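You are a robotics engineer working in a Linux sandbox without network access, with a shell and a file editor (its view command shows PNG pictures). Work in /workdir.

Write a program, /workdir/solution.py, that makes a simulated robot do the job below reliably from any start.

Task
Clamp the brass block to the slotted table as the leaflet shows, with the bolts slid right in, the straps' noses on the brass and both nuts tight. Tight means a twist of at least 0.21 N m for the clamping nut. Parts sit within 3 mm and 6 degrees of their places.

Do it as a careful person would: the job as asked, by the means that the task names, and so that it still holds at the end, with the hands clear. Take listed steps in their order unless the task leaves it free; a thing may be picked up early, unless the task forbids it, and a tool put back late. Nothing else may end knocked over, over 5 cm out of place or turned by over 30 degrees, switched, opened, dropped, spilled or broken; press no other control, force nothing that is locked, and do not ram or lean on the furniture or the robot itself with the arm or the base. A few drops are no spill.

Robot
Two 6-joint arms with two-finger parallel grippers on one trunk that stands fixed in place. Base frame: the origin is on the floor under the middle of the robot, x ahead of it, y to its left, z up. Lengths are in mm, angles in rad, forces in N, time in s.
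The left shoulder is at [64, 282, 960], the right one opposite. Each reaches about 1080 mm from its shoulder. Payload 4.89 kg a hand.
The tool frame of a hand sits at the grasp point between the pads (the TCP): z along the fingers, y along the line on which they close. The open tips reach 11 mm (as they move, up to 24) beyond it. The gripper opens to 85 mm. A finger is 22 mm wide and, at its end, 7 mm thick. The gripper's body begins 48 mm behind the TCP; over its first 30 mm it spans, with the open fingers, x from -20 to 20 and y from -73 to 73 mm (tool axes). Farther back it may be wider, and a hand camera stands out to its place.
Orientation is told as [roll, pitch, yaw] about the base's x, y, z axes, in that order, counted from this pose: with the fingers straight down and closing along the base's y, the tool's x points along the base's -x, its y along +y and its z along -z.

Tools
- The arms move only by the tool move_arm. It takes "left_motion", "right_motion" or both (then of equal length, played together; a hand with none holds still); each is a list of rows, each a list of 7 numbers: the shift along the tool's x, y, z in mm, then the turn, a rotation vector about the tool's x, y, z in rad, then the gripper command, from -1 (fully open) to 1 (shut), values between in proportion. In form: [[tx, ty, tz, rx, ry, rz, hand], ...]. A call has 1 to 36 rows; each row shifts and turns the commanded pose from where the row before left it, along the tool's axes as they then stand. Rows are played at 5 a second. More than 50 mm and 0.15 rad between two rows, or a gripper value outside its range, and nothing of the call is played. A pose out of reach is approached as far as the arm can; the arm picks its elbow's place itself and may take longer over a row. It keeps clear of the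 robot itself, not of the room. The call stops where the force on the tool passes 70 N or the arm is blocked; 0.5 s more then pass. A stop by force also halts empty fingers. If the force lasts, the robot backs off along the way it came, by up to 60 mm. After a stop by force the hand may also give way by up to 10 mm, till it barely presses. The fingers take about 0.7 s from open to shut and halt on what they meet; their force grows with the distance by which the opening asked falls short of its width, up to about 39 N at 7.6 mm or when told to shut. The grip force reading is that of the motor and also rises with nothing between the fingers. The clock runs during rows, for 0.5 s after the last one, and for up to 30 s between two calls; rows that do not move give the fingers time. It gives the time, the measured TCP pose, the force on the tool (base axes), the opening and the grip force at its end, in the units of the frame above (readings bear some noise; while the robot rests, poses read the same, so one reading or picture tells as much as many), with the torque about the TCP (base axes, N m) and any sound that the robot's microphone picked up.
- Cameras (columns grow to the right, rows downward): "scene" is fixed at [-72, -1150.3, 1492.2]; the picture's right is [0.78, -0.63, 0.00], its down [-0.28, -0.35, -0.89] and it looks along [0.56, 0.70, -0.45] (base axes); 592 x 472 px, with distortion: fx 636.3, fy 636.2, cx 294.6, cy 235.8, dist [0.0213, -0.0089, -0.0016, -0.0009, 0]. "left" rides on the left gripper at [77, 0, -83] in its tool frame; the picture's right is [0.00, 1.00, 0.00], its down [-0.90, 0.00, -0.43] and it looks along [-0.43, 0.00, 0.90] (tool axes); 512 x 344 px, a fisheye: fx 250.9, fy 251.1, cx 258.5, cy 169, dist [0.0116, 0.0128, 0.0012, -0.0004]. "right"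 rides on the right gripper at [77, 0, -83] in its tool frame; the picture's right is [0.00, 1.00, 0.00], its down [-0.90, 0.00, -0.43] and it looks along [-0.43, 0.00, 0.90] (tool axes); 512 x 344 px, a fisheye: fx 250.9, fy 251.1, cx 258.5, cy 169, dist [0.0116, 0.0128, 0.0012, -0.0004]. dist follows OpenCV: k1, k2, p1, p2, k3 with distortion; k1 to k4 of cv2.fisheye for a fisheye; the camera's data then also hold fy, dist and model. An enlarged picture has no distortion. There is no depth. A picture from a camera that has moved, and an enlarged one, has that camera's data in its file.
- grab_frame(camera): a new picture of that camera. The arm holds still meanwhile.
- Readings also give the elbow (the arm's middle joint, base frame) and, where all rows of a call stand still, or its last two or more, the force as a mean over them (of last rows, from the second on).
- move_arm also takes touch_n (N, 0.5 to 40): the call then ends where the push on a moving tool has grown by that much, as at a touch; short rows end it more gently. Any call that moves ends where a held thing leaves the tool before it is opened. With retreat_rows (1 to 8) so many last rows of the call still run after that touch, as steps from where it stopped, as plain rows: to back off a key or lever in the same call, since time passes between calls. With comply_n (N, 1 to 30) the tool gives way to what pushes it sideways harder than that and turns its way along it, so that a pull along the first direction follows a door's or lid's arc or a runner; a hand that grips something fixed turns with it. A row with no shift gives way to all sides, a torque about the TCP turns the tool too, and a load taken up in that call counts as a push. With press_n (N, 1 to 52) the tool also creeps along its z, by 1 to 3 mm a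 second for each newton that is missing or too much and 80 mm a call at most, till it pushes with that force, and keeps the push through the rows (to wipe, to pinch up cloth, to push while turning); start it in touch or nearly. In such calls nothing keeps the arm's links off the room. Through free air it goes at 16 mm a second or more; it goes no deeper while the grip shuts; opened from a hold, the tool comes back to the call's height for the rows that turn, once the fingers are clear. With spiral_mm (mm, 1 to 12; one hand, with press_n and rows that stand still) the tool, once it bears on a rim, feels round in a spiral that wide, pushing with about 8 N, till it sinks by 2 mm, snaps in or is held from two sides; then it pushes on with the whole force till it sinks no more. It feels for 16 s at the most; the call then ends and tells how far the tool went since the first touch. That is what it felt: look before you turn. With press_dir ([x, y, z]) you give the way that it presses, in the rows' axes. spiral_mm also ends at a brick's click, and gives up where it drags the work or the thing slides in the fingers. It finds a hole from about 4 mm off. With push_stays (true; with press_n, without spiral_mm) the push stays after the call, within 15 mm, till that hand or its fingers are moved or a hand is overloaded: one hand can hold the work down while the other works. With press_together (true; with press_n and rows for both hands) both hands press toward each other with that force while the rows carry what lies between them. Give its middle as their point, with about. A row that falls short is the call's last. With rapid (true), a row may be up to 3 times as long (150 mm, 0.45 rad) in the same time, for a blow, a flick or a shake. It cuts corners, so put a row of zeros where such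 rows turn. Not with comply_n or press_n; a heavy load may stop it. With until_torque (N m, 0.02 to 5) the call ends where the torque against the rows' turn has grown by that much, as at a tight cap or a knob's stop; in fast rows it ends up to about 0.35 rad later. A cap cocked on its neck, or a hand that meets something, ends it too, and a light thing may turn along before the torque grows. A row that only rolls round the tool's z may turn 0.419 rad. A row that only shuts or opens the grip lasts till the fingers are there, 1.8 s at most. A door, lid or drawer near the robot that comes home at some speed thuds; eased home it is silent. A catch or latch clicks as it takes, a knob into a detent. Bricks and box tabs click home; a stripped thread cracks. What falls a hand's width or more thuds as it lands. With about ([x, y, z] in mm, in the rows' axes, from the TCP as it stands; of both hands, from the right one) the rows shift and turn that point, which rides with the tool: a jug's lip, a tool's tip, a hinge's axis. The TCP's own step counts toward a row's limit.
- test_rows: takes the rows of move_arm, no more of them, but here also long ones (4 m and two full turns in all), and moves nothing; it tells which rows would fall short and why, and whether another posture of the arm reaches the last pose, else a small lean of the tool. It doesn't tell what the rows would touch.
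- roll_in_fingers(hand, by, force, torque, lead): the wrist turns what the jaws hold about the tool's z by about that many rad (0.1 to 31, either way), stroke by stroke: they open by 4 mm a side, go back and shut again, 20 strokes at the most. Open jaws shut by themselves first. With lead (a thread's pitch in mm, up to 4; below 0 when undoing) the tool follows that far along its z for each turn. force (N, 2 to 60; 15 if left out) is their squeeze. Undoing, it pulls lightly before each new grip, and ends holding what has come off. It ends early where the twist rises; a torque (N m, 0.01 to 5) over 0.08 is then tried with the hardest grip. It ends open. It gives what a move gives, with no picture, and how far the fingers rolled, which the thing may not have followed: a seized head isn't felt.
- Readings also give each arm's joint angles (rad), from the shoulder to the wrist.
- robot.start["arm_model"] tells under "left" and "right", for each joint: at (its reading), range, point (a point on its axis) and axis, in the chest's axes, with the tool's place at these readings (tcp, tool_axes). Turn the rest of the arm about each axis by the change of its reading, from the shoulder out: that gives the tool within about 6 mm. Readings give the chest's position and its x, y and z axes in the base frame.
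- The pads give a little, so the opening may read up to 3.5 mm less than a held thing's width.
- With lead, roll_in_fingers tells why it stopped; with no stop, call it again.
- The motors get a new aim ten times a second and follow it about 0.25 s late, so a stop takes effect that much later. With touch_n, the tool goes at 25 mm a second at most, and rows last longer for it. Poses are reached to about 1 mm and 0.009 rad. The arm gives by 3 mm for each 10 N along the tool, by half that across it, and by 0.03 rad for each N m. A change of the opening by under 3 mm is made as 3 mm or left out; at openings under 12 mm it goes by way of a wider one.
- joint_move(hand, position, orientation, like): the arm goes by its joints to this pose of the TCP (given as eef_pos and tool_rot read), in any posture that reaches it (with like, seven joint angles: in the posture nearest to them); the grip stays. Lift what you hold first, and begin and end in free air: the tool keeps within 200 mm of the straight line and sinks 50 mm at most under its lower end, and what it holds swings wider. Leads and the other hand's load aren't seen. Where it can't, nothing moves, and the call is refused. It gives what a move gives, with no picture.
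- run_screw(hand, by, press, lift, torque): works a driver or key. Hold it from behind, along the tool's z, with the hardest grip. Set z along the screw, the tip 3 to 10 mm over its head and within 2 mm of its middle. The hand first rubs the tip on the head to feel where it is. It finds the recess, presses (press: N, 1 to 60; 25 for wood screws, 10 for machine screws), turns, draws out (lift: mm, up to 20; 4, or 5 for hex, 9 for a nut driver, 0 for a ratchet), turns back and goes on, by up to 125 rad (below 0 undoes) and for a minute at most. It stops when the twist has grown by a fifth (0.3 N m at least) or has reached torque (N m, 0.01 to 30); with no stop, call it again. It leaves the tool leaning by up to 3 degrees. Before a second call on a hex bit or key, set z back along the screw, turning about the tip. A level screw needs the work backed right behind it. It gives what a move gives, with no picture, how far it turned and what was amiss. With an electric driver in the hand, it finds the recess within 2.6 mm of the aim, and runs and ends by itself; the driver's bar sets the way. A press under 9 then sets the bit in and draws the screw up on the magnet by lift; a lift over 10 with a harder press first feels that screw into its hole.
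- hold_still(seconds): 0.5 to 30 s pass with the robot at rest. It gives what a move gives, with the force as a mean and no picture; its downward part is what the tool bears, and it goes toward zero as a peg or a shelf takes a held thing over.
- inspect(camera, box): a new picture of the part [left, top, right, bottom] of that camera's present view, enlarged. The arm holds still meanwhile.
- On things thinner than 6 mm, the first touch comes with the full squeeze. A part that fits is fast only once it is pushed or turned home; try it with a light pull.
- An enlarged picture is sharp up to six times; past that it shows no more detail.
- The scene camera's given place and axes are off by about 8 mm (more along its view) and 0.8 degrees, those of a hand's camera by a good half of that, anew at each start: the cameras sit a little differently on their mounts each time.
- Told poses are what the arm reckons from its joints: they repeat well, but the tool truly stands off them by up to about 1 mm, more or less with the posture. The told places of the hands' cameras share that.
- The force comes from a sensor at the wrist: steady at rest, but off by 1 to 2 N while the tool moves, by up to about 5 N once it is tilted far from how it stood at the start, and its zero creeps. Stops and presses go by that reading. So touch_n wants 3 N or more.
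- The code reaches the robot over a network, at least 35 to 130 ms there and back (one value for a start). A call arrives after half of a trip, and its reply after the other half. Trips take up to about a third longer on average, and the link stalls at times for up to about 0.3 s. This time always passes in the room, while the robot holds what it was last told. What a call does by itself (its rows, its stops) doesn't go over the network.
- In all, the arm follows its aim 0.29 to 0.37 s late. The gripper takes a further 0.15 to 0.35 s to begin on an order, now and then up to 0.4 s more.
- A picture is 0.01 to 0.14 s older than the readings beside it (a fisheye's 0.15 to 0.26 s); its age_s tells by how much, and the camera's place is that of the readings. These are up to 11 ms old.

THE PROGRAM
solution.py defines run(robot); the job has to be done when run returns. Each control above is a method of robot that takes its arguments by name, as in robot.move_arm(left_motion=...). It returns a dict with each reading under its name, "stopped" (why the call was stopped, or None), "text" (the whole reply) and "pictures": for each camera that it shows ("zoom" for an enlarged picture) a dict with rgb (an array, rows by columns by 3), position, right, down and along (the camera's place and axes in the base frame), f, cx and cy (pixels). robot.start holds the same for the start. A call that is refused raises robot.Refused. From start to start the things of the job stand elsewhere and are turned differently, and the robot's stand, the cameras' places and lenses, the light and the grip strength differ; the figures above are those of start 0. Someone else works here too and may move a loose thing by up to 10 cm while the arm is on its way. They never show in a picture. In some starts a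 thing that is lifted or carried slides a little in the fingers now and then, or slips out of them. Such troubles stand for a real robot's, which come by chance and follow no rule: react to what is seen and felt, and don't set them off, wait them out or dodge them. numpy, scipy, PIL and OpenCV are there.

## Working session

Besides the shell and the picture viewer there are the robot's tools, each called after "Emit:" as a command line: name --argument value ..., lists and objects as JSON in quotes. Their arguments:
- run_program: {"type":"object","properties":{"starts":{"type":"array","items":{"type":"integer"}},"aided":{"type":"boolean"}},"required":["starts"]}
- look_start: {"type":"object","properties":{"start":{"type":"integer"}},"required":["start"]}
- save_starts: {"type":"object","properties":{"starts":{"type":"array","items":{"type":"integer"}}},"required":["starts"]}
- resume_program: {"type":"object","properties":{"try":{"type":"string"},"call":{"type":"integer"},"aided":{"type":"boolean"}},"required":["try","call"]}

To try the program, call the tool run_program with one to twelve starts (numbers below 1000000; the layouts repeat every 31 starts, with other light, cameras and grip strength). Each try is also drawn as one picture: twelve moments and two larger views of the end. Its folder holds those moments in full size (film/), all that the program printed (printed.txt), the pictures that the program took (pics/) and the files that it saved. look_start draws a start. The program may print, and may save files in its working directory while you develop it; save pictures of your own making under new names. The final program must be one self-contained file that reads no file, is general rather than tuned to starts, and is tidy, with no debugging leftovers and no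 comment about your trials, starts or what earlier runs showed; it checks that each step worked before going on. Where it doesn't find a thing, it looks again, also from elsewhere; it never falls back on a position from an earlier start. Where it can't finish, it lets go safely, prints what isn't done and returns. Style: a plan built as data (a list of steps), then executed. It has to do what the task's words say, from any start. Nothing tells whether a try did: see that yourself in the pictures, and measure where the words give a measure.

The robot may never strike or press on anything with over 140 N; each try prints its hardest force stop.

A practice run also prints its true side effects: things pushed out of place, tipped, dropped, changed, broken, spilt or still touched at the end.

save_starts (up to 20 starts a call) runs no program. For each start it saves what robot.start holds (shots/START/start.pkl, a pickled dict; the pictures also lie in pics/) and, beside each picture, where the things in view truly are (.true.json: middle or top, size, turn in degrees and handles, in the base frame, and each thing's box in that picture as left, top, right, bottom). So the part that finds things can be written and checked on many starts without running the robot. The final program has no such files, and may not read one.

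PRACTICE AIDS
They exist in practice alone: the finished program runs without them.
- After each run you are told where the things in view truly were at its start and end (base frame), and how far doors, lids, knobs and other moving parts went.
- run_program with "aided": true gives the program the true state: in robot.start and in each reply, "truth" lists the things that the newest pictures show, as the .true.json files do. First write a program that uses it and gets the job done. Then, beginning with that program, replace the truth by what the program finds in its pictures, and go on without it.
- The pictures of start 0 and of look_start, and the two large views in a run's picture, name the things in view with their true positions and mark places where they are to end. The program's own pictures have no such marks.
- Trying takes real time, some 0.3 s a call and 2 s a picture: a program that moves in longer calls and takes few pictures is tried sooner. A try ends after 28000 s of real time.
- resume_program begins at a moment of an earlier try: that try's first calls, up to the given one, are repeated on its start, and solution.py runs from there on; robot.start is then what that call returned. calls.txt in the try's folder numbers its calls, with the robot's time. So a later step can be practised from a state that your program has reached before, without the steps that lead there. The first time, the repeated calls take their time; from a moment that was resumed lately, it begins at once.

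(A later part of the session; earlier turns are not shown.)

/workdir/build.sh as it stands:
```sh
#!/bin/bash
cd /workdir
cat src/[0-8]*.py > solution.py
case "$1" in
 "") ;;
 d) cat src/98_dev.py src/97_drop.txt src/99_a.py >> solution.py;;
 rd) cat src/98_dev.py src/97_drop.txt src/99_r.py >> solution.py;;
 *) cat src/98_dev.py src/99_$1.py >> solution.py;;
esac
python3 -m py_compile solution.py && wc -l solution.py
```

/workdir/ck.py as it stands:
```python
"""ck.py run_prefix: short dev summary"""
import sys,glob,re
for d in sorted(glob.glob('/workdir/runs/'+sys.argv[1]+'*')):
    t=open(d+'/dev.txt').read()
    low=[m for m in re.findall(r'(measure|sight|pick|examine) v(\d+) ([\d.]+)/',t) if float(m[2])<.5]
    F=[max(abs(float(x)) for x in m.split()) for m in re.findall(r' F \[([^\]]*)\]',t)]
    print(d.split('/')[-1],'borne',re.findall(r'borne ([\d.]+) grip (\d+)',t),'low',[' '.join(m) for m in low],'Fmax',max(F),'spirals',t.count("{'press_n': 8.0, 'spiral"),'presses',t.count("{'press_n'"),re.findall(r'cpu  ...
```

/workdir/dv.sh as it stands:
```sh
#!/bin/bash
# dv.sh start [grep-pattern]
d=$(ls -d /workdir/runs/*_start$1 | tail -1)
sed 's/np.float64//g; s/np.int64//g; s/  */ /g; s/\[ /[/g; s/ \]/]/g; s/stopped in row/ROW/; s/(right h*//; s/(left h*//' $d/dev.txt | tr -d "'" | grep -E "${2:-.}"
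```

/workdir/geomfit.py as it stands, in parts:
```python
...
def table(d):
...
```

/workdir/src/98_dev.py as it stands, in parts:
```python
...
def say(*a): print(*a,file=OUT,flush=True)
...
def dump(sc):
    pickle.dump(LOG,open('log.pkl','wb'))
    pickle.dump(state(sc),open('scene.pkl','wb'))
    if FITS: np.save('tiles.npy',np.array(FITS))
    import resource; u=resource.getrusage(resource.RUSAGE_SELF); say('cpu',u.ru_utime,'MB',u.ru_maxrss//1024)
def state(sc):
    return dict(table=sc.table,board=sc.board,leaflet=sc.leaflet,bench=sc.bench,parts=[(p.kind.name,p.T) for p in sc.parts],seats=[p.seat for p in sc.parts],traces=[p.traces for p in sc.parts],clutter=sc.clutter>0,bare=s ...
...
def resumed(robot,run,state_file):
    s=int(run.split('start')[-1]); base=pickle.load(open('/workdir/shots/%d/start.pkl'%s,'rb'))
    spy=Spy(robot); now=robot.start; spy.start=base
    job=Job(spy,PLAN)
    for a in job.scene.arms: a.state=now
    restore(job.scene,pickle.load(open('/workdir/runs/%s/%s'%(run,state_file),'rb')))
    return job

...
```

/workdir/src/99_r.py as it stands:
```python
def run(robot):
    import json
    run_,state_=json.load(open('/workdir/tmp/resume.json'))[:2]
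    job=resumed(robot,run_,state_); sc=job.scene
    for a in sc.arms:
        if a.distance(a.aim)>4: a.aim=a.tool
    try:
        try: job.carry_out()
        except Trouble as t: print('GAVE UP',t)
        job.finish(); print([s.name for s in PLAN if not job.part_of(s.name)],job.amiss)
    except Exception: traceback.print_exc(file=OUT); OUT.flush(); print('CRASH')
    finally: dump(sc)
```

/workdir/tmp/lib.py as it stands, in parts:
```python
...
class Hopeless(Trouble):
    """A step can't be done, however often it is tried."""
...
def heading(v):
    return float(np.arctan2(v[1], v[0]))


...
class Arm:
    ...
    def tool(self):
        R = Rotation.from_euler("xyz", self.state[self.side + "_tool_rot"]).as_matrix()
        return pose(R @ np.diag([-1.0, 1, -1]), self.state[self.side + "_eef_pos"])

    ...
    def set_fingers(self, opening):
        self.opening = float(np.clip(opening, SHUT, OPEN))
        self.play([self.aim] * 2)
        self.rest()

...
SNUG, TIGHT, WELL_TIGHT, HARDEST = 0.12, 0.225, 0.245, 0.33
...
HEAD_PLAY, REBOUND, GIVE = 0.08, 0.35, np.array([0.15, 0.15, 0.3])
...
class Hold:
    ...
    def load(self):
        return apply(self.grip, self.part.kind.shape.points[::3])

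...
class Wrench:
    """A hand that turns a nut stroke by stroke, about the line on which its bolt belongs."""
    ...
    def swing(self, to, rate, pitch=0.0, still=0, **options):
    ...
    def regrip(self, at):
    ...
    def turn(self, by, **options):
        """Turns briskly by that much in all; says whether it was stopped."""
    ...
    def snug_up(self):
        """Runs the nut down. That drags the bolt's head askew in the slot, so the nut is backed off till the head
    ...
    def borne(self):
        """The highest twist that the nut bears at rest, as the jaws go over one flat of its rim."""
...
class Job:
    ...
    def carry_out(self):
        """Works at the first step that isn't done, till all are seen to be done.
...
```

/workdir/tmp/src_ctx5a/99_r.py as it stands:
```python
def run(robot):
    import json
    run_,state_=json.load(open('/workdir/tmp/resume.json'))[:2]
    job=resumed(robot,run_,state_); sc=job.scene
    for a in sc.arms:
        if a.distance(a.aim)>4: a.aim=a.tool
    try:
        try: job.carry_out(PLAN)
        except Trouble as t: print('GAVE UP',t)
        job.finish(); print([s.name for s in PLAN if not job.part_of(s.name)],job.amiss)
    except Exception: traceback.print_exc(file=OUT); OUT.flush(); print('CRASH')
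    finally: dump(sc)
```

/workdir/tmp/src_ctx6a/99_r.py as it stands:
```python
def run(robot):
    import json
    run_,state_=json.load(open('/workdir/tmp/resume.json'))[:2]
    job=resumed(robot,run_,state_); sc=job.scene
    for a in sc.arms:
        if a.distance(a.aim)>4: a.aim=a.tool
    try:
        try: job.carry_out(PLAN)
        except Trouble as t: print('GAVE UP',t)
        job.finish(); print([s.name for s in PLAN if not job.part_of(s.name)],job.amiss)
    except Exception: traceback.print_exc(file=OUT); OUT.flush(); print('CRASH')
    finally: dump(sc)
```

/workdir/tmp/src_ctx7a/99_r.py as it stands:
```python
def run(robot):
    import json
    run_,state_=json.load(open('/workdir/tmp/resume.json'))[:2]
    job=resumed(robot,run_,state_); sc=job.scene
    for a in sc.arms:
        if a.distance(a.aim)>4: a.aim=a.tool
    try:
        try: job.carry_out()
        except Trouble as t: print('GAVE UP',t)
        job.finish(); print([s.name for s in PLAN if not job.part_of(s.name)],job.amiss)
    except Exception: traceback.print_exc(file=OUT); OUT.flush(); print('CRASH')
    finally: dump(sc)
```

```bash
cd /workdir; python3 ck.py 043; ./dv.sh 76 | sed -n '/== screw the first/,$p' | cut -c1-170 | grep -v ' r [34] miss' | head -150
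```

```text
043_start75 borne [('0.35', '33'), ('0.36', '34')] low [] Fmax 15.7 spirals 0 presses 1 ['77'] 
043_start76 borne [('0.22', '23'), ('0.24', '23'), ('0.22', '22'), ('0.25', '23')] low [] Fmax 13.8 spirals 0 presses 1 ['80'] 
043_start77 borne [('0.25', '37'), ('0.29', '38')] low [] Fmax 16.2 spirals 0 presses 1 ['109'] 
043_start78 borne [('0.27', '23'), ('0.25', '23')] low [] Fmax 16.9 spirals 0 presses 0 ['72'] 
043_start79 borne [('0.28', '34'), ('0.33', '34')] low [] Fmax 15.8 spirals 0 presses 2 ['89'] 
043_start80 borne [('0.30', '36'), ('0.32', '36')] low [] Fmax 14.8 spirals 0 presses 1 ['115'] 
== screw the first nut tight call 373 t 771.2
 resting v75 0.67/0.55 at [769.88 -15.62 788.8] moved [-0.12 0.15 0.] [-0. -0. -2.57]
 study clamp v75 [0.67] 1s OK [769.9 -15.6 795.3] [0. 0. 1.] 
 from_rest (0.0, right, final, [871. -156. 840.] up 1.0, slant 0, 29, 43)
 pick v77 0.63/0.50 at [769.97 -15.63 788.8] moved [0.09 -0.01 -0.] [-0. 0. -3.12]
 #386 r 11 {touch_n: 5.0} miss [-0.37 -0.07 -0.87] [1 -2 -1] z 814.6 F [-0.2 -0.2 -0.8] gap 42.8
 #387 r 1 miss [-0.37 -0.07 -0.77] [1 -2 -1] z 814.7 F [-1. 0.1 -0.6] gap 30.0
 measure v78 0.70/0.56 at [870.57 -156.46 901.97] moved [-0.34 0.29 -0.04] [-0.07 0.94 0.]
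 measure [-0.05 0.31 25.94]
 sight v79 0.94/0.88 at [860.38 -204.95 805.78] moved [0.14 0.17 -0.] [0. 0. 0.]
 #396 r 12 {touch_n: 6.0} miss [-0.54 -0.48 -0.51] [0 1 -6] z 881.5 F [-1. 0.2 -1.6] gap 30.0
 #400 r 7 {touch_n: 4.0} ROW 7 miss [0.56 -0.18 0.03] [-2 0 4] z 873.6 F [-0.5 0.3 -0.2] gap 30.0
 lower over 0.09
 #401 r 1 miss [0.56 -0.18 0.03] [0 0 4] z 873.6 F [-0.4 0.4 -0.7] gap 37.2
 #403 r 1 miss [0.56 -0.08 0.03] [4 1 2] z 873.6 F [-0.9 1. -0.9] gap 37.2
 #407 r 1 miss [-0.96 -0.66 0.33] [4 -2 2] z 873.9 F [-0.3 0. -1.3] gap 28.8
 #409 r 11 {until_torque: 0.12} miss [0.44 0.14 0.33] [5 1 -2] z 873.3 F [1.2 3.5 0.3] gap 29.2
 swing {until_torque: 0.12} 3.00 0.03 [1.2 3.5 0.3] grip 22.4 29.2
 #410 r 1 miss [-1.06 -0.36 -0.47] [6 0 -5] z 872.5 F [-0.9 0. -1.2] gap 37.2
 #416 r 1 miss [0.44 0.04 0.33] [3 3 3] z 873.3 F [-1. 0.8 -1.] gap 29.6
 #418 r 11 {until_torque: 0.12} miss [0.04 0.34 0.33] [7 2 -3] z 872.7 F [-0.9 0.7 1.4] gap 29.6
 swing {until_torque: 0.12} 3.00 0.06 [-0.9 0.7 1.4] grip 22.9 29.6
 #419 r 1 miss [0.84 -0.36 -0.97] [7 2 -5] z 871.4 F [-1. 0.5 -0.9] gap 36.8
 #425 r 1 miss [-0.56 0.24 -0.47] [1 -9 7] z 871.9 F [-0.4 0.4 -0.7] gap 30.0
 #427 r 11 {until_torque: 0.12} miss [-0.86 0.54 -0.28] [-1 -8 5] z 871.5 F [-0.5 0.3 -1.4] gap 30.0
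 swing {until_torque: 0.12} 3.00 0.06 [-0.5 0.3 -1.4] grip 22.6 30.0
 #428 r 1 miss [-0.86 0.64 -0.28] [-1 -8 5] z 871.5 F [-1.1 0. -1.5] gap 37.2
 #434 r 1 miss [-1.06 -0.16 0.32] [-1 3 -5] z 872.1 F [-1.3 0.4 -1.2] gap 29.6
 #436 r 11 {until_torque: 0.12} miss [-0.16 0.44 0.52] [4 0 2] z 871.7 F [0.9 1.4 -0.3] gap 29.2
 swing {until_torque: 0.12} 3.00 0.03 [0.9 1.4 -0.3] grip 22.1 29.2
 #437 r 1 miss [-0.56 0.14 0.32] [4 0 -9] z 871.5 F [-0.5 0.4 -0.9] gap 37.2
 #443 r 1 miss [-0.16 -0.16 -0.18] [6 -3 5] z 871.0 F [-0.8 1.1 -1.] gap 29.6
 #445 r 11 {until_torque: 0.12} miss [0.04 0.24 -0.08] [4 0 5] z 870.5 F [-2.3 2.1 -1.4] gap 29.6
 swing {until_torque: 0.12} 3.00 0.03 [-2.3 2.1 -1.4] grip 23.4 29.6
 #446 r 1 miss [0.24 -0.26 -0.18] [0 -6 5] z 870.4 F [-0.8 0.8 -1.1] gap 36.8
 #452 r 1 miss [0.04 -0.66 0.62] [-1 4 0] z 871.2 F [-0.4 1.1 -0.5] gap 30.0
 #454 r 11 {until_torque: 0.12} miss [-0.36 0.54 0.61] [2 1 0] z 870.6 F [-1. 1.9 1.3] gap 30.0
 swing {until_torque: 0.12} 3.00 0.05 [-1. 1.9 1.3] grip 22.5 30.0
 #455 r 1 miss [-0.56 0.04 0.01] [-5 5 0] z 870.0 F [-0.1 0.3 -0.5] gap 37.2
 #460 r 1 miss [-0.26 0.04 0.11] [-2 5 -5] z 870.1 F [-0.5 0.6 -1.1] gap 29.6
 #462 r 11 {until_torque: 0.12} miss [-0.16 0.24 0.11] [5 1 -4] z 869.5 F [-0.2 0.8 2.1] gap 29.6
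 swing {until_torque: 0.12} 3.00 0.04 [-0.2 0.8 2.1] grip 22.0 29.6
 #463 r 1 miss [-0.06 0.44 -0.99] [5 1 -5] z 868.4 F [-0.6 -0.2 -0.8] gap 36.8
 #469 r 1 miss [0.04 -0.46 -0.59] [-2 7 4] z 868.8 F [-0.9 0.4 -0.9] gap 29.2
 #471 r 11 {until_torque: 0.12} miss [-0.36 0.34 -0.79] [8 4 -7] z 868.0 F [-1.2 3.5 -1.3] gap 29.2
 swing {until_torque: 0.12} 3.00 0.07 [-1.2 3.5 -1.3] grip 22.6 29.2
 #472 r 1 miss [-0.06 -0.06 -1.09] [-5 2 0] z 867.7 F [-0.1 0.5 -0.5] gap 37.2
 #478 r 1 miss [0.54 -0.66 1.01] [-4 4 3] z 869.8 F [-0.9 1.2 -1.2] gap 30.0
 #480 r 11 {until_torque: 0.12} miss [0.04 0.04 0.5] [1 5 -3] z 868.7 F [-1.4 2. 1.6] gap 29.6
 swing {until_torque: 0.12} 3.00 0.06 [-1.4 2. 1.6] grip 22.4 29.6
 #481 r 1 miss [0.04 -0.26 0.3] [1 5 -3] z 868.5 F [-0.4 0.8 -1.3] gap 36.8
 #487 r 1 miss [0.34 0.54 -0.1] [-2 2 7] z 868.1 F [-0.4 0.2 -0.6] gap 30.0
 #489 r 11 {until_torque: 0.12} miss [-0.06 0.44 -0.1] [3 4 7] z 867.5 F [-2.3 1.2 -0.8] gap 30.0
 swing {until_torque: 0.12} 3.00 0.05 [-2.3 1.2 -0.8] grip 23.3 30.0
 #490 r 1 miss [-0.06 0.34 -0.1] [1 -2 5] z 867.5 F [-0.8 0.5 -1.] gap 37.2
 #496 r 1 miss [-0.46 0.14 0.] [-2 2 4] z 867.6 F [-0.8 0.3 -0.9] gap 29.6
 #498 r 11 {until_torque: 0.12} miss [-0.46 0.44 0.2] [2 1 -2] z 867.2 F [-0.4 1.4 2.2] gap 29.2
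 swing {until_torque: 0.12} 3.00 0.05 [-0.4 1.4 2.2] grip 22.8 29.2
 #499 r 1 miss [-0.56 -0.06 -0.6] [2 1 3] z 866.4 F [-0.4 0.7 -1.1] gap 37.6
 #505 r 1 miss [0.84 0.54 0.1] [0 0 -2] z 867.1 F [-0.3 0.5 -1.4] gap 29.6
 #507 r 11 {until_torque: 0.12} miss [-0.26 0.34 0.19] [2 7 -7] z 866.6 F [-2.2 1.1 1.4] gap 29.6
 swing {until_torque: 0.12} 3.00 0.06 [-2.2 1.1 1.4] grip 22.8 29.6
 #508 r 1 miss [-0.46 0.54 -0.81] [-4 0 0] z 865.6 F [-1.2 -0.2 -1.4] gap 36.8
 #513 r 1 miss [0.04 0.14 -0.01] [-2 -1 -3] z 866.4 F [-0.8 0.4 -0.8] gap 30.0
 #515 r 11 {until_torque: 0.12} ROW 11 miss [0. 0. 0.] [0 0 0] z 866.2 F [-0.7 1.2 -0.7] gap 30.0
 swing {until_torque: 0.12} STOP 2.89 -0.07 [-0.7 1.2 -0.7] grip 22.4 30.0
 #516 r 1 miss [0. -0.1 0.1] [8 -5 5] z 866.3 F [-0.9 0.4 -0.7] gap 37.2
 #518 r 1 miss [-0.1 -0.1 0.] [6 -5 7] z 866.2 F [-0.4 0.3 -1.4] gap 37.2
 #522 r 1 miss [0.14 0.44 -0.01] [1 4 -2] z 866.3 F [-0.4 0.5 -1.] gap 29.6
 swing {still: 2} 1.20 -0.02 [-2.8 2.4 -3.3] grip 23.3 29.6
 #525 r 1 miss [0.74 0.14 0.33] [-3 0 3] z 867.0 F [-1. -0.2 -1.4] gap 36.8
 #527 r 2 miss [0.74 0.24 0.33] [-2 -1 0] z 867.0 F [-0.8 0.5 -0.9] gap 36.8
 #531 r 1 miss [-0.36 0.24 0.43] [-2 -1 -4] z 867.1 F [-0.2 0.7 -0.9] gap 30.0
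 swing {still: 2} -0.00 -0.01 [-0.3 0.2 -0.4] grip 22.8 30.0
 swing {still: 2} 0.08 0.02 [-0.3 -0.3 -0.5] grip 22.2 30.0
 #538 r 10 {until_torque: 0.15} ROW 10 miss [0. 0. 0.] [0 0 0] z 871.3 F [-1.4 0.2 -1.6] gap 28.8
 swing {until_torque: 0.15} STOP 2.94 -0.09 [-1.4 0.2 -1.6] grip 22.8 28.8
 #539 r 1 miss [0. 0. 0.] [1 -1 4] z 871.3 F [-0.5 0.5 -0.8] gap 37.2
 #545 r 1 miss [-0.16 0.64 -0.21] [-8 -3 3] z 866.1 F [-1. -0.4 -1.3] gap 30.0
 #547 r 11 {until_torque: 0.33} ROW 5 miss [0. 0. 0.] [0 0 0] z 866.1 F [-0.6 0.3 -1.1] gap 29.2
 swing {until_torque: 0.33} STOP 1.12 -0.25 [-0.6 0.3 -1.1] grip 22.7 29.2
 #548 r 2 miss [-0.1 0.1 -0.1] [0 1 19] z 866.0 F [-1.4 0.3 -1.] gap 30.0
 #549 r 1 miss [-0.1 0.2 -0.1] [-1 1 17] z 866.0 F [-0.9 0.2 -0.8] gap 37.2
 #555 r 1 miss [0.54 0.94 0.49] [-6 3 2] z 866.8 F [-1.3 -0.3 -0.4] gap 29.6
 swing {still: 2} 0.05 0.03 [-0.3 2.9 -1.6] grip 23.2 29.6
 swing {still: 2} 0.09 0.01 [-2.5 2.5 -1.1] grip 22.2 29.2
 swing {still: 2} 0.14 0.14 [-1.6 0.6 -0.6] grip 23.3 28.8
 swing {still: 2} 0.18 0.23 [-0.4 0.6 -1.6] grip 22.6 29.2
 swing {still: 2} 0.23 0.23 [-0.6 0.5 -1.1] grip 22.6 29.2
 swing {still: 2} 0.27 0.22 [-1. -0.3 -0.8] grip 22.8 29.6
 swing {still: 2} 0.32 0.2 [-0.3 0.5 -0.9] grip 23.1 29.6
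 swing {still: 2} 0.36 0.19 [-0.5 0.2 -0.6] grip 22.6 30.0
 swing {still: 2} 0.41 0.21 [-0.8 0.7 -1.4] grip 22.8 30.0
 swing {still: 2} 0.45 0.17 [-0.2 -0.1 -0.8] grip 23.0 30.0
 swing {still: 2} 0.50 0.15 [-0.3 0.4 -0.4] grip 22.4 30.0
 swing {still: 2} 0.54 0.13 [-0.1 -0.8 -0.8] grip 23.0 30.0
 swing {still: 2} 0.59 0.08 [-0.3 0.7 -0.8] grip 22.9 29.6
 swing {still: 2} 0.63 0.02 [0.3 0.3 -0.8] grip 22.6 29.6
 borne 0.22 grip 23
 #571 r 1 miss [0.14 0.64 0.49] [-3 3 7] z 866.8 F [-0.6 0.2 -0.6] gap 36.8
 #573 r 2 miss [0.14 0.64 0.39] [-3 1 4] z 866.7 F [-0.3 0.1 -1.1] gap 36.8
 #576 r 1 miss [-0.06 0.44 0.49] [-1 2 3] z 866.8 F [-1.4 2.9 -1.5] gap 30.0
 #578 r 11 {until_torque: 0.33} miss [-0.36 0.24 0.09] [2 3 7] z 866.4 F [-2.4 2.5 -0.5] gap 30.0
 swing {until_torque: 0.33} 3.00 0.24 [-2.4 2.5 -0.5] grip 23.2 30.0
 #579 r 1 miss [0.64 -0.26 -0.11] [0 0 0] z 866.2 F [-0.2 0.2 -1.3] gap 37.2
 #585 r 1 miss [-0.26 0.54 0.09] [0 5 -4] z 866.4 F [-1.1 -0.3 -1.1] gap 30.0
 swing {still: 2} 0.05 0.08 [-0.5 0.3 -1.2] grip 22.8 29.6
 swing {still: 2} 0.09 0.08 [-0.8 0.1 -0.5] grip 22.8 29.6
 swing {still: 2} 0.14 0.03 [-0.2 0.3 -0.6] grip 22.8 29.2
 swing {still: 2} 0.18 0.17 [-0.5 0.1 -1.1] grip 22.7 28.8
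 swing {still: 2} 0.23 0.23 [0.1 -0.1 -0.9] grip 22.7 29.2
 swing {still: 2} 0.27 0.26 [0.2 0.3 -1.4] grip 23.3 29.2
 swing {still: 2} 0.32 0.24 [-0.6 -0.2 -1.1] grip 23.1 29.6
 swing {still: 2} 0.36 0.21 [-0.6 -0.6 -0.8] grip 23.0 29.6
 swing {still: 2} 0.41 0.2 [-1.1 0.3 -0.7] grip 22.4 30.0
 swing {still: 2} 0.45 0.2 [-0.8 1. -1.2] grip 23.0 30.0
 swing {still: 2} 0.50 0.18 [-0.7 0.6 -1.1] grip 22.6 30.0
 swing {still: 2} 0.54 0.17 [-0.7 0.4 -0.8] grip 23.2 30.0
 swing {still: 2} 0.59 0.11 [-0.9 0. -1.2] grip 22.5 29.6
 swing {still: 2} 0.63 0.07 [-0.7 -0.3 -0.8] grip 23.1 29.6
 borne 0.24 grip 23
 #601 r 1 miss [-0.36 0.94 -0.01] [-1 5 0] z 866.3 F [-0.3 -0.2 -0.7] gap 35.9
 examine v81 0.71/0.51 at [871.57 -155.28 840.38] moved [-0.03 0.69 -0.] [0. 0. -1.01]
== screw the second nut tight call 605 t 1131.5
 resting v82 0.63/0.51 at [762.59 70.6 788.8] moved [-0.25 -0.01 -0.] [0. -0. -0.81]
 study clamp v82 [0.66] 1s OK [762.6 70.6 795.3] [0. 0. 1.] 
 from_rest (0.0, right, final, [849. -254. 840.] up 1.0, slant 0, 29, 43)
 pick v84 0.67/0.48 at [762.62 70.77 788.8] moved [0.03 0.17 -0.] [-0. 0. 6.99]
 #618 r 11 {touch_n: 5.0} miss [-0.62 0.23 -0.17] [5 -3 -4] z 815.3 F [-1. -0.1 -0.6] gap 43.3
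 #619 r 1 miss [-0.62 0.23 -0.07] [5 -3 -4] z 815.4 F [-0.3 0.2 -0.5] gap 29.6
 measure v85 0.76/0.65 at [847.77 -253.59 901.27] moved [-0.26 0.28 -0.03] [-0.07 1.01 -0.]
 measure [-0.15 0.3 26.73]
 sight v86 0.92/0.75 at [860.03 -204.99 805.77] moved [-0.35 -0.04 -0.] [-0. 0. 0.07]
 #628 r 12 {touch_n: 6.0} miss [-1.03 -0.37 -1.4] [-2 -1 -1] z 881.4 F [-0.7 0.3 -0.8] gap 29.6
 #632 r 7 {touch_n: 4.0} ROW 7 miss [0.17 -0.27 0.04] [4 -7 -1] z 874.4 F [-0.4 -0.2 -0.6] gap 29.6
 lower over 0.11
 #633 r 1 miss [0.17 -0.27 0.04] [4 -7 -1] z 874.4 F [-0.5 0.1 -0.8] gap 36.8
 #635 r 1 miss [0.17 -0.27 0.04] [7 -5 4] z 874.4 F [-1.1 0.2 -1.4] gap 36.8
 #639 r 1 miss [0.08 -0.69 0.14] [-3 4 -5] z 874.5 F [-0.7 0.5 -0.5] gap 30.0
 #641 r 11 {until_torque: 0.12} miss [-0.32 -0.49 0.04] [1 -2 -2] z 873.8 F [-0.6 -0.5 2.1] gap 30.0
 swing {until_torque: 0.12} 3.00 0.06 [-0.6 -0.5 2.1] grip 22.5 30.0
 #642 r 1 miss [-0.32 -0.49 -0.96] [1 -2 -2] z 872.8 F [-0.5 0. -1.2] gap 37.2
 #648 r 1 miss [0.48 0.21 -0.46] [2 3 0] z 873.3 F [-0.5 -0.7 -0.5] gap 29.6
 #650 r 11 {until_torque: 0.12} miss [0.08 -0.69 -0.26] [-2 -3 -2] z 872.9 F [1.6 -1.8 -1.2] gap 29.2
 swing {until_torque: 0.12} 3.00 0.05 [1.6 -1.8 -1.2] grip 22.6 29.2
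 #651 r 1 miss [-0.12 -0.29 -0.36] [4 4 -4] z 872.8 F [-0.4 0.1 -1.2] gap 37.2
 #657 r 1 miss [1.18 0.01 0.74] [0 1 7] z 873.9 F [-0.1 -0.3 -0.7] gap 29.6
 #659 r 11 {until_torque: 0.12} miss [0.18 -0.29 0.33] [-2 -5 -2] z 872.9 F [-3.5 -2.2 1.8] gap 29.6
 swing {until_torque: 0.12} 3.00 0.05 [-3.5 -2.2 1.8] grip 22.6 29.6
 #660 r 1 miss [-0.02 -0.19 0.33] [-2 -5 -4] z 872.9 F [-0.8 0.2 -1.2] gap 36.8
```

```bash
cd /workdir; cat src/99_t.py; ./dv.sh 76 | sed -n '/== screw the second/,$p' | cut -c1-170 | grep -E 'swing|borne' | tail -42; for r in runs/03[237]_* runs/04[23]_*; do python3 - $r <<'E'
import sys,re
t=open(sys.argv[1]+'/dev.txt').read()
out=[]
for blk in re.split(r'== screw',t)[1:]:
    rounds=re.findall(r"swing \{'until_torque': 0.33\} (STOP)? ?([\d.]+) (-?[\d.]+)(.*?)borne ([\d.]+) grip (\d+)",blk,re.S)
    for st,a,tw,mid,b,g in rounds:
        v=[float(x) for x in re.findall(r"swing \{'still': 2\} +-?[\d.]+ (-?[\d.]+)",mid)]
        out.append('g%s %s%s n%d/%d %s'%(g,'S' if st else '-',a,len(v),sum(x>.12 for x in v),b))
    out.append('|')
print(sys.argv[1][5:],' '.join(out))
E
done
```

```text
import json
def run(robot):
    run_,state_=json.load(open('/workdir/tmp/resume.json'))[:2]
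    job=resumed(robot,run_,state_); sc=job.scene
    yaw=np.degrees(heading(sc.table[:3,0]))
    def tell(w,tag):
        arm=w.arm
        tr=robot.grab_frame(camera='right')['truth']; tr=tr['things'] if isinstance(tr,dict) else tr; out=[]
        for t in tr:
            c=t.get('centre') or t.get('top')
            if t['name'] in('slot bolt','strap clamp') and np.linalg.norm(np.array(c[:2])-w.line)<12:
                key=[k for k in t if 'turn' in k or 'yaw' in k][0]; out.append('%s %.1f'%(t['name'][:4],(t[key]-yaw+90)%180-90))
        say('>>',tag,sorted(out),arm.twist,arm.force,'z %.1f'%arm.tool[2,3])
    _s=Wrench.swing; N=[0]
    def swing(self,to,rate,pitch=0.,**o):
        a=self.angle; r=_s(self,to,rate,pitch,**o)
        if pitch:
            N[0]+=1
            if r or N[0]<3 or o.get('until_torque')!=SNUG: tell(self,'swing %.2f %s %s'%(self.angle-a,o,bool(r)))
        return r
    Wrench.swing=swing
    _b=Wrench.borne
    def borne(self):
        r=_b(self); tell(self,'borne'); N[0]=0; return r
    Wrench.borne=borne
    try: job.carry_out(PLAN)
    except Exception: traceback.print_exc(file=OUT); OUT.flush()
    finally: dump(sc)
 swing {until_torque: 0.12} 3.00 0.07 [-0.9 -2.6 -0.6] grip 22.4 30.0
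 swing {until_torque: 0.12} 3.00 0.07 [0.5 -1.4 -0.8] grip 22.8 29.6
 swing {until_torque: 0.12} 3.00 0.07 [0.4 -1.4 1.8] grip 22.6 28.8
 swing {until_torque: 0.12} 3.00 0.05 [0.5 -2. 0.9] grip 22.4 29.6
 swing {until_torque: 0.12} 3.00 0.07 [-0.7 -0.8 1.1] grip 23.0 30.0
 swing {until_torque: 0.12} 3.00 0.07 [-1.3 -0.5 1.7] grip 22.8 29.2
 swing {until_torque: 0.12} 3.00 0.05 [1.1 -1.4 0.] grip 22.2 29.6
 swing {until_torque: 0.12} 3.00 0.06 [-1.3 -2.4 1.4] grip 22.6 30.0
 swing {until_torque: 0.12} 3.00 0.06 [-1.6 0.4 1.1] grip 22.7 29.6
 swing {until_torque: 0.12} STOP 2.20 -0.12 [-1.1 0.1 -1.2] grip 22.9 29.2
 swing {still: 2} 1.20 -0.01 [-1.3 -0.1 -1.2] grip 22.7 30.0
 swing {still: 2} -0.00 -0.02 [-0.9 -0.1 -1.6] grip 23.2 30.0
 swing {still: 2} 0.08 0.02 [-0.6 0.4 -1.6] grip 22.4 30.0
 swing {until_torque: 0.15} 3.00 0.14 [-1.7 0. -10.6] grip 22.8 30.0
 swing {until_torque: 0.33} STOP 1.32 -0.15 [-1.5 0.7 -1.2] grip 22.7 28.8
 swing {still: 2} 0.05 0.14 [-1.7 -2.4 0.1] grip 23.1 30.0
 swing {still: 2} 0.09 0.11 [-0.5 -2.1 -0.8] grip 22.8 30.0
 swing {still: 2} 0.14 0.06 [0.6 -2.6 -1.3] grip 23.1 30.0
 swing {still: 2} 0.18 0.07 [1.7 -2. -1.5] grip 22.7 29.6
 swing {still: 2} 0.23 0.01 [0. -2.2 -0.8] grip 22.8 29.6
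 swing {still: 2} 0.27 0.08 [-0.8 0.2 -1.2] grip 22.6 29.2
 swing {still: 2} 0.32 0.14 [-0.6 0.3 -1.] grip 23.0 28.8
 swing {still: 2} 0.36 0.25 [-1.5 0.1 -1.2] grip 22.8 29.2
 swing {still: 2} 0.41 0.24 [-1. 0.1 -1.3] grip 22.5 29.2
 swing {still: 2} 0.45 0.23 [-1.7 -0.2 -1.5] grip 22.6 29.6
 swing {still: 2} 0.50 0.18 [-1. -0.1 -1.5] grip 22.8 29.6
 swing {still: 2} 0.54 0.19 [-1.2 0.6 -1.5] grip 22.8 30.0
 swing {still: 2} 0.59 0.17 [-0.6 0.2 -1.4] grip 22.9 30.0
 swing {still: 2} 0.63 0.16 [-0.7 0.3 -1.5] grip 22.5 30.0
 borne 0.22 grip 22
 swing {until_torque: 0.33} STOP 1.48 0.03 [-1.4 -0.2 -1.7] grip 23.2 29.6
 swing {still: 2} 0.05 0.2 [-0.2 -0.7 -1.] grip 22.9 30.0
 swing {still: 2} 0.09 0.16 [-1.1 -0.2 -1.1] grip 22.8 30.0
 swing {still: 2} 0.14 0.13 [-1.2 -0.3 -1.3] grip 22.7 30.0
 swing {still: 2} 0.18 0.1 [-0.9 0.1 -0.5] grip 22.9 30.0
 swing {still: 2} 0.23 0.1 [-0.4 -0.4 -1.2] grip 22.6 29.6
 swing {still: 2} 0.27 0.07 [-0.9 0.4 -0.7] grip 23.0 29.6
 swing {still: 2} 0.32 0.02 [-1.2 0.4 -0.9] grip 22.9 29.2
 swing {still: 2} 0.36 0.09 [-2.3 -2.1 -0.8] grip 22.6 29.2
 swing {still: 2} 0.41 0.21 [-0.8 -2. -0.7] grip 22.7 29.2
 swing {still: 2} 0.45 0.26 [-0.2 -3.8 -0.5] grip 22.7 29.2
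 borne 0.25 grip 23
032_start33 g38 S1.37 n1/1 0.28 | | g38 S0.49 n1/1 0.33 |
032_start36 g40 S0.34 n9/8 0.25 | | g41 S1.07 n13/10 0.29 |
032_start39 g42 S0.83 n1/1 0.31 | g41 S0.70 n6/5 0.25 |
032_start44 g36 S1.18 n4/2 0.33 | g36 S0.45 n1/1 0.43 |
032_start46 g36 S1.22 n3/2 0.27 | g36 S0.30 n1/1 0.27 |
032_start47 g22 -3.00 n1/1 0.29 | g22 -3.00 n14/10 0.23 g22 -3.00 n14/10 0.24 |
033_start31 
033_start45 g34 S0.63 n4/3 0.26 | g35 S0.75 n1/1 0.42 |
033_start48 | g21 S0.59 n14/8 0.24 g21 -3.00 n4/3 0.27 | g21 S0.23 n14/6 0.24 g21 -3.00 n14/6 0.23 g21 -3.00 n7/2 0.26 |
033_start49 g38 S0.38 n1/1 0.32 | g38 S0.73 n1/1 0.38 |
033_start50 g29 S0.60 n8/7 0.33 | | g28 S0.61 n6/5 0.26 |
033_start67 g26 S0.62 n10/5 0.25 | g26 S0.71 n12/8 0.25 |
037_start51 g26 S1.32 n6/2 0.25 | g26 S0.88 n14/7 0.24 g25 S0.89 n8/2 0.28 |
037_start52 g37 S0.33 n1/1 0.29 | g37 S0.90 n4/2 0.28 |
037_start53 g42 S1.43 n4/2 0.31 | g42 S1.24 n1/1 0.37 |
037_start54 g28 S0.30 n8/6 0.28 | g28 S0.58 n4/3 0.26 |
042_start68 g26 S0.73 n7/5 0.30 | g27 S0.72 n8/5 0.30 |
042_start69 g31 S1.35 n1/1 0.34 | g31 S0.20 n7/5 0.35 |
042_start70 g23 S0.53 n1/1 0.25 | g23 -3.00 n9/4 0.25 |
042_start71 g41 S0.44 n3/2 0.30 | g41 S0.80 n1/1 0.30 |
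042_start73 g24 S0.55 n3/2 0.27 | g24 S0.69 n5/2 0.26 |
042_start74 g21 S0.36 n8/5 0.25 | g21 S0.63 n4/2 0.28 |
043_start75 g33 S0.52 n4/2 0.35 | g34 S0.73 n1/1 0.36 |
043_start76 g23 S1.12 n14/10 0.22 g23 -3.00 n14/9 0.24 | g22 S1.32 n14/9 0.22 g23 S1.48 n10/5 0.25 |
043_start77 g37 S0.34 n3/2 0.25 | g38 S0.35 n6/4 0.29 |
043_start78 g23 S1.23 n7/2 0.27 | g23 S1.07 n1/1 0.25 |
043_start79 | g34 S0.57 n5/3 0.28 | g34 S0.35 n1/1 0.33 |
043_start80 g36 S1.15 n5/2 0.30 | g36 S0.77 n1/1 0.32 |
```

```bash
cd /workdir; cat > src/99_t.py <<'E'
import json
def run(robot):
    run_,state_=json.load(open('/workdir/tmp/resume.json'))[:2]
    job=resumed(robot,run_,state_); sc=job.scene
    yaw=np.degrees(heading(sc.table[:3,0]))
    def tell(w,tag):
        arm=w.arm
        tr=robot.grab_frame(camera='right')['truth']; tr=tr['things'] if isinstance(tr,dict) else tr; out=[]
        for t in tr:
            c=t.get('centre') or t.get('top')
            if t['name'] in('slot bolt','strap clamp','clamping nut') and np.linalg.norm(np.array(c[:2])-w.line)<12:
                key=[k for k in t if 'turn' in k or 'yaw' in k][0]; out.append('%s %.1f'%(t['name'][:4],t[key] if 'nut' in t['name'] else (t[key]-yaw+90)%180-90))
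        say('>>',tag,sorted(out),'%.2f'%(arm.twist-w.idle),'z %.1f'%arm.tool[2,3])
    def tighten(w):
        w.snug_up(); tell(w,'snug')
        w.regrip(w.first)
        for k in range(8):
            w.swing(w.angle+.08,.1,still=2); tell(w,'slow')
            if w.arm.twist-w.idle>.19: break
        r=w.turn(3.0,until_torque=HARDEST); tell(w,'brisk %s %.2f'%(r,w.angle-w.first))
        if r: w.swing(min(w.angle+REBOUND,w.last),.2); tell(w,'rebound')
        r=w.turn(3.0); tell(w,'free brisk')
        r=w.turn(3.0); tell(w,'free brisk')
        b=w.borne(); tell(w,'borne')
        w.regrip(w.last)
        for k in range(14):
            w.swing(w.angle-.1,.1,still=2); tell(w,'undo')
    Wrench.tighten=tighten
    try: job.carry_out()
    except Exception: traceback.print_exc(file=OUT); OUT.flush()
    finally: dump(sc)
E
echo '["043_start76","state373.pkl"]' > tmp/resume.json; ./build.sh t
```

```text
2270 solution.py
```

Emit:
save_starts --starts '[76,48,74]'

```text
shots/76: start.pkl, pics/000_scene.true.json, pics/000_right.true.json, pics/000_left.true.json
shots/48: start.pkl, pics/000_scene.true.json, pics/000_right.true.json, pics/000_left.true.json
shots/74: start.pkl, pics/000_scene.true.json, pics/000_right.true.json, pics/000_left.true.json
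```

Emit:
resume_program --try "043_start76" --call 373 --aided true

```text
start 76: the program ran to its end; ended at 1586 s after 566 calls; force stops 0; side effects: none; picture: runs/045_start76/film.png
truly, at the start (base frame, mm): slotted table middle [860.0, -206.0, 797.0], turned -103.0 degrees; nest plate middle [939.0, 190.0, 795.0], turned -101.0 degrees; brass block middle [779.0, 277.0, 796.0], turned -141.0 degrees; slot bolt middle [832.0, 74.0, 818.0], turned -93.0 degrees; heel block middle [913.0, 121.0, 803.0], turned -70.0 degrees; strap clamp middle [801.0, 164.0, 794.0], turned 87.0 degrees; slot bolt middle [829.0, 8.0, 818.0], turned -93.0 degrees; heel block middle [905.0, -34.0, 803.0], turned 63.0 degrees; strap clamp middle [871.0, 152.0, 794.0], turned -93.0 degrees; clamping nut middle [763.0, 70.0, 795.0], turned 114.0 degrees; clamping nut middle [770.0, -16.0, 795.0], turned 97.0 degrees; clamp set board middle [835.0, 136.0, 787.0], turned -93.0 degrees
truly, at the end (base frame, mm): slotted table middle [860.0, -206.0, 797.0], turned -103.0 degrees; nest plate middle [861.0, -205.0, 813.0], turned -103.0 degrees; brass block middle [861.0, -206.0, 824.0], turned 78.0 degrees; slot bolt middle [849.0, -255.0, 824.0], turned 75.0 degrees; heel block middle [843.0, -286.0, 817.0], turned -103.0 degrees; strap clamp middle [848.0, -260.0, 836.0], turned -103.0 degrees; slot bolt middle [871.0, -156.0, 824.0], turned -101.0 degrees; heel block middle [878.0, -126.0, 817.0], turned 78.0 degrees; strap clamp middle [872.0, -152.0, 836.0], turned 79.0 degrees; clamping nut middle [849.0, -255.0, 847.0], turned 6.0 degrees; clamping nut middle [871.0, -156.0, 848.0], turned 107.0 degrees; digital scale tare button middle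 [1009.0, -280.0, 799.0], slid to -0.0 (shut 0.0, open 2.0); steel gear middle [1030.0, -365.0, 789.0], turned -90.0 degrees; drill chip middle [985.0, -138.0, 782.0], turned -48.0 degrees; drill chip middle [984.0, -117.0, 782.0], turned -82.0 degrees; leaflet middle [850.0, -575.0, 913.0], turned -90.0 degrees
truly, parts that move: drill lever turns from 0 (shut) to 72 (open) degrees: -0 at the start, -0 to -0 on the way, -0 at the end; drill switch turns from 0 (shut) to 24 (open) degrees: 0 at the start, 0 to 0 on the way, 0 at the end; table clamp screw turns from 0 (shut) to 360 (open) degrees: 0 at the start, 0 to 0 on the way, 0 at the end; digital scale tare button slides from 0 (shut) to 2 (open) mm: -0 at the start, -0 to -0 on the way, -0 at the end
```

```bash
cd /workdir; ./dv.sh 76 '^(>>|==|!!| borne|Trace)' | cut -c1-150
```

```text
== screw the first nut tight call 0 t 771.2
>> snug [clam 56.0, slot -1.5, stra 1.5] -0.22 z 873.9
>> slow [clam 51.0, slot -1.5, stra 1.5] 0.22 z 867.2
>> brisk True 0.19 [clam 44.0, slot -1.5, stra 1.5] 0.00 z 867.9
>> rebound [clam 44.0, slot -1.5, stra 1.5] 0.07 z 867.8
>> free brisk [clam 43.0, slot -1.5, stra 1.5] 0.18 z 867.6
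>> free brisk [clam 42.0, slot -1.5, stra 1.5] 0.16 z 866.9
 borne 0.25 grip 23
>> borne [clam 42.0, slot -1.5, stra 1.5] 0.25 z 868.2
>> undo [clam 42.0, slot -1.5, stra 1.5] -0.07 z 867.5
>> undo [clam 42.0, slot -1.5, stra 1.5] -0.08 z 867.5
>> undo [clam 44.0, slot -1.5, stra 1.5] -0.26 z 867.5
>> undo [clam 49.0, slot -1.5, stra 1.5] -0.18 z 867.5
>> undo [clam 55.0, slot -1.5, stra 1.5] -0.14 z 867.5
>> undo [clam 61.0, slot -1.5, stra 1.5] -0.09 z 867.5
>> undo [clam 67.0, slot -1.5, stra 1.5] -0.09 z 867.6
>> undo [clam 72.0, slot -1.5, stra 1.5] -0.09 z 867.6
>> undo [clam 78.0, slot -1.5, stra 1.5] -0.07 z 867.6
>> undo [clam 84.0, slot -1.5, stra 1.5] 0.02 z 867.6
>> undo [clam 89.0, slot -1.5, stra 1.5] -0.05 z 867.6
>> undo [clam 96.0, slot -1.5, stra 1.5] -0.03 z 867.6
>> undo [clam 101.0, slot -0.5, stra 1.5] -0.01 z 867.6
>> undo [clam 107.0, slot 1.5, stra 1.5] -0.03 z 867.6
== screw the second nut tight call 242 t 1153.9
>> snug [clam 19.0, slot 0.5, stra -0.5] -0.03 z 869.0
>> slow [clam 14.0, slot 0.5, stra -0.5] 0.09 z 866.5
>> slow [clam 10.0, slot -0.5, stra -0.5] 0.09 z 866.5
>> slow [clam 5.0, slot -0.5, stra -0.5] 0.10 z 866.5
>> slow [clam 1.0, slot -0.5, stra -0.5] 0.08 z 866.5
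>> slow [clam -4.0, slot -1.5, stra -1.5] 0.12 z 866.5
>> slow [clam -8.0, slot -1.5, stra -1.5] 0.10 z 866.5
>> slow [clam -13.0, slot -1.5, stra -1.5] 0.11 z 866.5
>> slow [clam -13.0, slot -1.5, stra -1.5] 0.12 z 866.4
>> brisk True 0.83 [clam -39.0, slot -2.5, stra -1.5] -0.30 z 865.0
>> rebound [clam -42.0, slot -2.5, stra -1.5] 0.17 z 864.6
>> free brisk [clam -43.0, slot -2.5, stra -1.5] 0.18 z 866.2
>> free brisk [clam -43.0, slot -3.5, stra -2.5] 0.19 z 866.6
 borne 0.22 grip 23
>> borne [clam -46.0, slot -4.5, stra -3.5] 0.18 z 866.6
>> undo [clam -46.0, slot -4.5, stra -2.5] -0.15 z 866.5
>> undo [clam -45.0, slot -4.5, stra -2.5] -0.12 z 866.5
>> undo [clam -45.0, slot -4.5, stra -2.5] -0.06 z 866.4
>> undo [clam -45.0, slot -4.5, stra -2.5] 0.03 z 866.4
>> undo [clam -44.0, slot -4.5, stra -2.5] -0.18 z 866.5
>> undo [clam -40.0, slot -4.5, stra -2.5] -0.17 z 866.5
>> undo [clam -34.0, slot -4.5, stra -1.5] -0.16 z 866.5
>> undo [clam -29.0, slot -3.5, stra -1.5] -0.18 z 866.5
>> undo [clam -23.0, slot -3.5, stra -1.5] -0.13 z 866.5
>> undo [clam -17.0, slot -3.5, stra -1.5] -0.10 z 866.5
>> undo [clam -12.0, slot -3.5, stra -1.5] -0.09 z 866.5
>> undo [clam -6.0, slot -3.5, stra -0.5] -0.10 z 866.5
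>> undo [clam 0.0, slot -2.5, stra -0.5] -0.07 z 866.4
>> undo [clam 6.0, slot -2.5, stra -0.5] -0.07 z 866.4
```

```bash
cd /workdir; python3 - <<'E'
s=open('src/99_t.py').read()
i=s.index('    def tighten(w):'); j=s.index('    Wrench.tighten=tighten')
s=s[:i]+'''    def tighten(w):
        w.snug_up(); tell(w,'snug')
        r=w.turn(3.0); tell(w,'free brisk')
        r=w.turn(3.0); tell(w,'free brisk')
        for rate,o in ((.41,{}),(.41,{}),(.44,dict(rapid=True)),(.75,dict(rapid=True)),(.75,dict(rapid=True)),(1.2,dict(rapid=True))):
            w.regrip(w.first); t=w.arm.state['time_s']
            try: r=w.swing(w.last,rate,**o)
            except Trouble as e: say('>> refused',e); continue
            tell(w,'rate %.2f %s %.1fs'%(rate,r,w.arm.state['time_s']-t))
        b=w.borne(); tell(w,'borne')
        w.regrip(w.first+1); w.arm.set_fingers(38)
        w.arm.state=robot.roll_in_fingers(hand='right',by=2.0,force=60,torque=.4,lead=1.25); say('>>',[l for l in w.arm.state['text'].split('\\n') if not l.startswith(('left_','chest'))]); w.arm.aim=w.arm.tool; tell(w,'rolled')
        w.regrip(w.last)
        for k in range(14):
            w.swing(w.angle-.1,.1,still=2); tell(w,'undo')
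        raise Hopeless('x')
'''+s[j:]
open('src/99_t.py','w').write(s)
E
./build.sh t
```

```text
2272 solution.py
```

Emit:
resume_program --try "043_start76" --call 373 --aided true

```text
start 76: the program ran to its end; ended at 1219 s after 300 calls; force stops 0; side effects: fx nut1 is still touched; picture: runs/046_start76/film.png
truly, at the start (base frame, mm): slotted table middle [860.0, -206.0, 797.0], turned -103.0 degrees; nest plate middle [939.0, 190.0, 795.0], turned -101.0 degrees; brass block middle [779.0, 277.0, 796.0], turned -141.0 degrees; slot bolt middle [832.0, 74.0, 818.0], turned -93.0 degrees; heel block middle [913.0, 121.0, 803.0], turned -70.0 degrees; strap clamp middle [801.0, 164.0, 794.0], turned 87.0 degrees; slot bolt middle [829.0, 8.0, 818.0], turned -93.0 degrees; heel block middle [905.0, -34.0, 803.0], turned 63.0 degrees; strap clamp middle [871.0, 152.0, 794.0], turned -93.0 degrees; clamping nut middle [763.0, 70.0, 795.0], turned 114.0 degrees; clamping nut middle [770.0, -16.0, 795.0], turned 97.0 degrees; clamp set board middle [835.0, 136.0, 787.0], turned -93.0 degrees
truly, at the end (base frame, mm): slotted table middle [860.0, -206.0, 797.0], turned -103.0 degrees; nest plate middle [861.0, -205.0, 813.0], turned -103.0 degrees; brass block middle [861.0, -206.0, 824.0], turned 78.0 degrees; slot bolt middle [849.0, -254.0, 824.0], turned 77.0 degrees; heel block middle [843.0, -286.0, 817.0], turned -103.0 degrees; strap clamp middle [848.0, -259.0, 836.0], turned -102.0 degrees; slot bolt middle [871.0, -156.0, 824.0], turned -102.0 degrees; heel block middle [878.0, -126.0, 817.0], turned 78.0 degrees; strap clamp middle [872.0, -152.0, 836.0], turned 80.0 degrees; clamping nut middle [763.0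, 70.0, 795.0], turned 114.0 degrees; clamping nut middle [871.0, -156.0, 847.0], turned 16.0 degrees; drill chip middle [984.0, -99.0, 782.0], turned -39.0 degrees; drill chip middle [1004.0, -135.0, 782.0], turned -78.0 degrees; drill chip middle [1004.0, -117.0, 782.0], turned -79.0 degrees; drill chip middle [1005.0, -100.0, 782.0], turned 62.0 degrees; drill chip middle [1021.0, -136.0, 782.0], turned -32.0 degrees
truly, parts that move: digital scale tare button slides from 0 (shut) to 2 (open) mm: -0 at the start, -0 to -0 on the way, -0 at the end
```

```bash
cd /workdir; ./dv.sh 76 '^(>>|==|!!| borne|Trace)' | cut -c1-900
```

```text
== screw the first nut tight call 0 t 771.2
>> snug [clam 6.0, slot 1.5, stra 1.5] -0.17 z 870.3
>> free brisk [clam -30.0, slot 1.5, stra 1.5] 0.23 z 866.6
>> free brisk [clam -31.0, slot 0.5, stra 0.5] 0.19 z 866.8
>> rate 0.41 None 2.3s [clam -34.0, slot 0.5, stra 0.5] -0.02 z 866.8
>> rate 0.41 None 2.3s [clam -35.0, slot -0.5, stra 0.5] 0.02 z 865.9
>> rate 0.44 None 2.2s [clam -39.0, slot -0.5, stra 0.5] 0.07 z 867.2
>> refused move_arm was refused (row 1 steps farther than a row can; nothing moved)
>> refused move_arm was refused (row 1 steps farther than a row can; nothing moved)
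>> refused move_arm was refused (row 1 steps farther than a row can; nothing moved)
 borne 0.26 grip 22
>> borne [clam -39.0, slot -1.5, stra 0.5] 0.26 z 866.7
>> [time_s: 1185.0, right_eef_pos: [871.4, -155.2, 866.9], right_tool_rot: [0.002, -0.004, -1.574], right_contact_force: [0.2, 0.1, -1.3], right_mean force: [-0.03, 0.18, -1.2], right_wrist_torque: [0.0, 0.03, 0.0], right_finger_gap: 44.1, right_grasp_force: 0.0, right_joint angles: [0.159, 1.005, 0.0, 0.77, 1.777, 1.574, 1.733], right_elbow: [413.1, -356.1, 1188.0], fingers rolled: 2.007, strokes: 3]
>> rolled [clam -40.0, slot -1.5, stra -0.5] 0.00 z 866.9
>> undo [clam -40.0, slot -1.5, stra -0.5] -0.13 z 867.6
>> undo [clam -40.0, slot -1.5, stra 0.5] -0.10 z 867.6
>> undo [clam -40.0, slot -1.5, stra 0.5] 0.00 z 867.6
>> undo [clam -39.0, slot -1.5, stra 0.5] -0.18 z 867.6
>> undo [clam -36.0, slot -1.5, stra 0.5] -0.19 z 867.6
>> undo [clam -30.0, slot -1.5, stra 0.5] -0.16 z 867.6
>> undo [clam -24.0, slot -1.5, stra 0.5] -0.14 z 867.6
>> undo [clam -18.0, slot -0.5, stra 1.5] -0.09 z 867.6
>> undo [clam -12.0, slot -0.5, stra 1.5] -0.09 z 867.6
>> undo [clam -7.0, slot -0.5, stra 1.5] -0.09 z 867.6
>> undo [clam -1.0, slot -0.5, stra 1.5] -0.08 z 867.6
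>> undo [clam 5.0, slot -0.5, stra 2.5] -0.08 z 867.7
>> undo [clam 11.0, slot 0.5, stra 2.5] -0.07 z 867.7
>> undo [clam 16.0, slot 0.5, stra 2.5] -0.06 z 867.7
Traceback (most recent call last):
```

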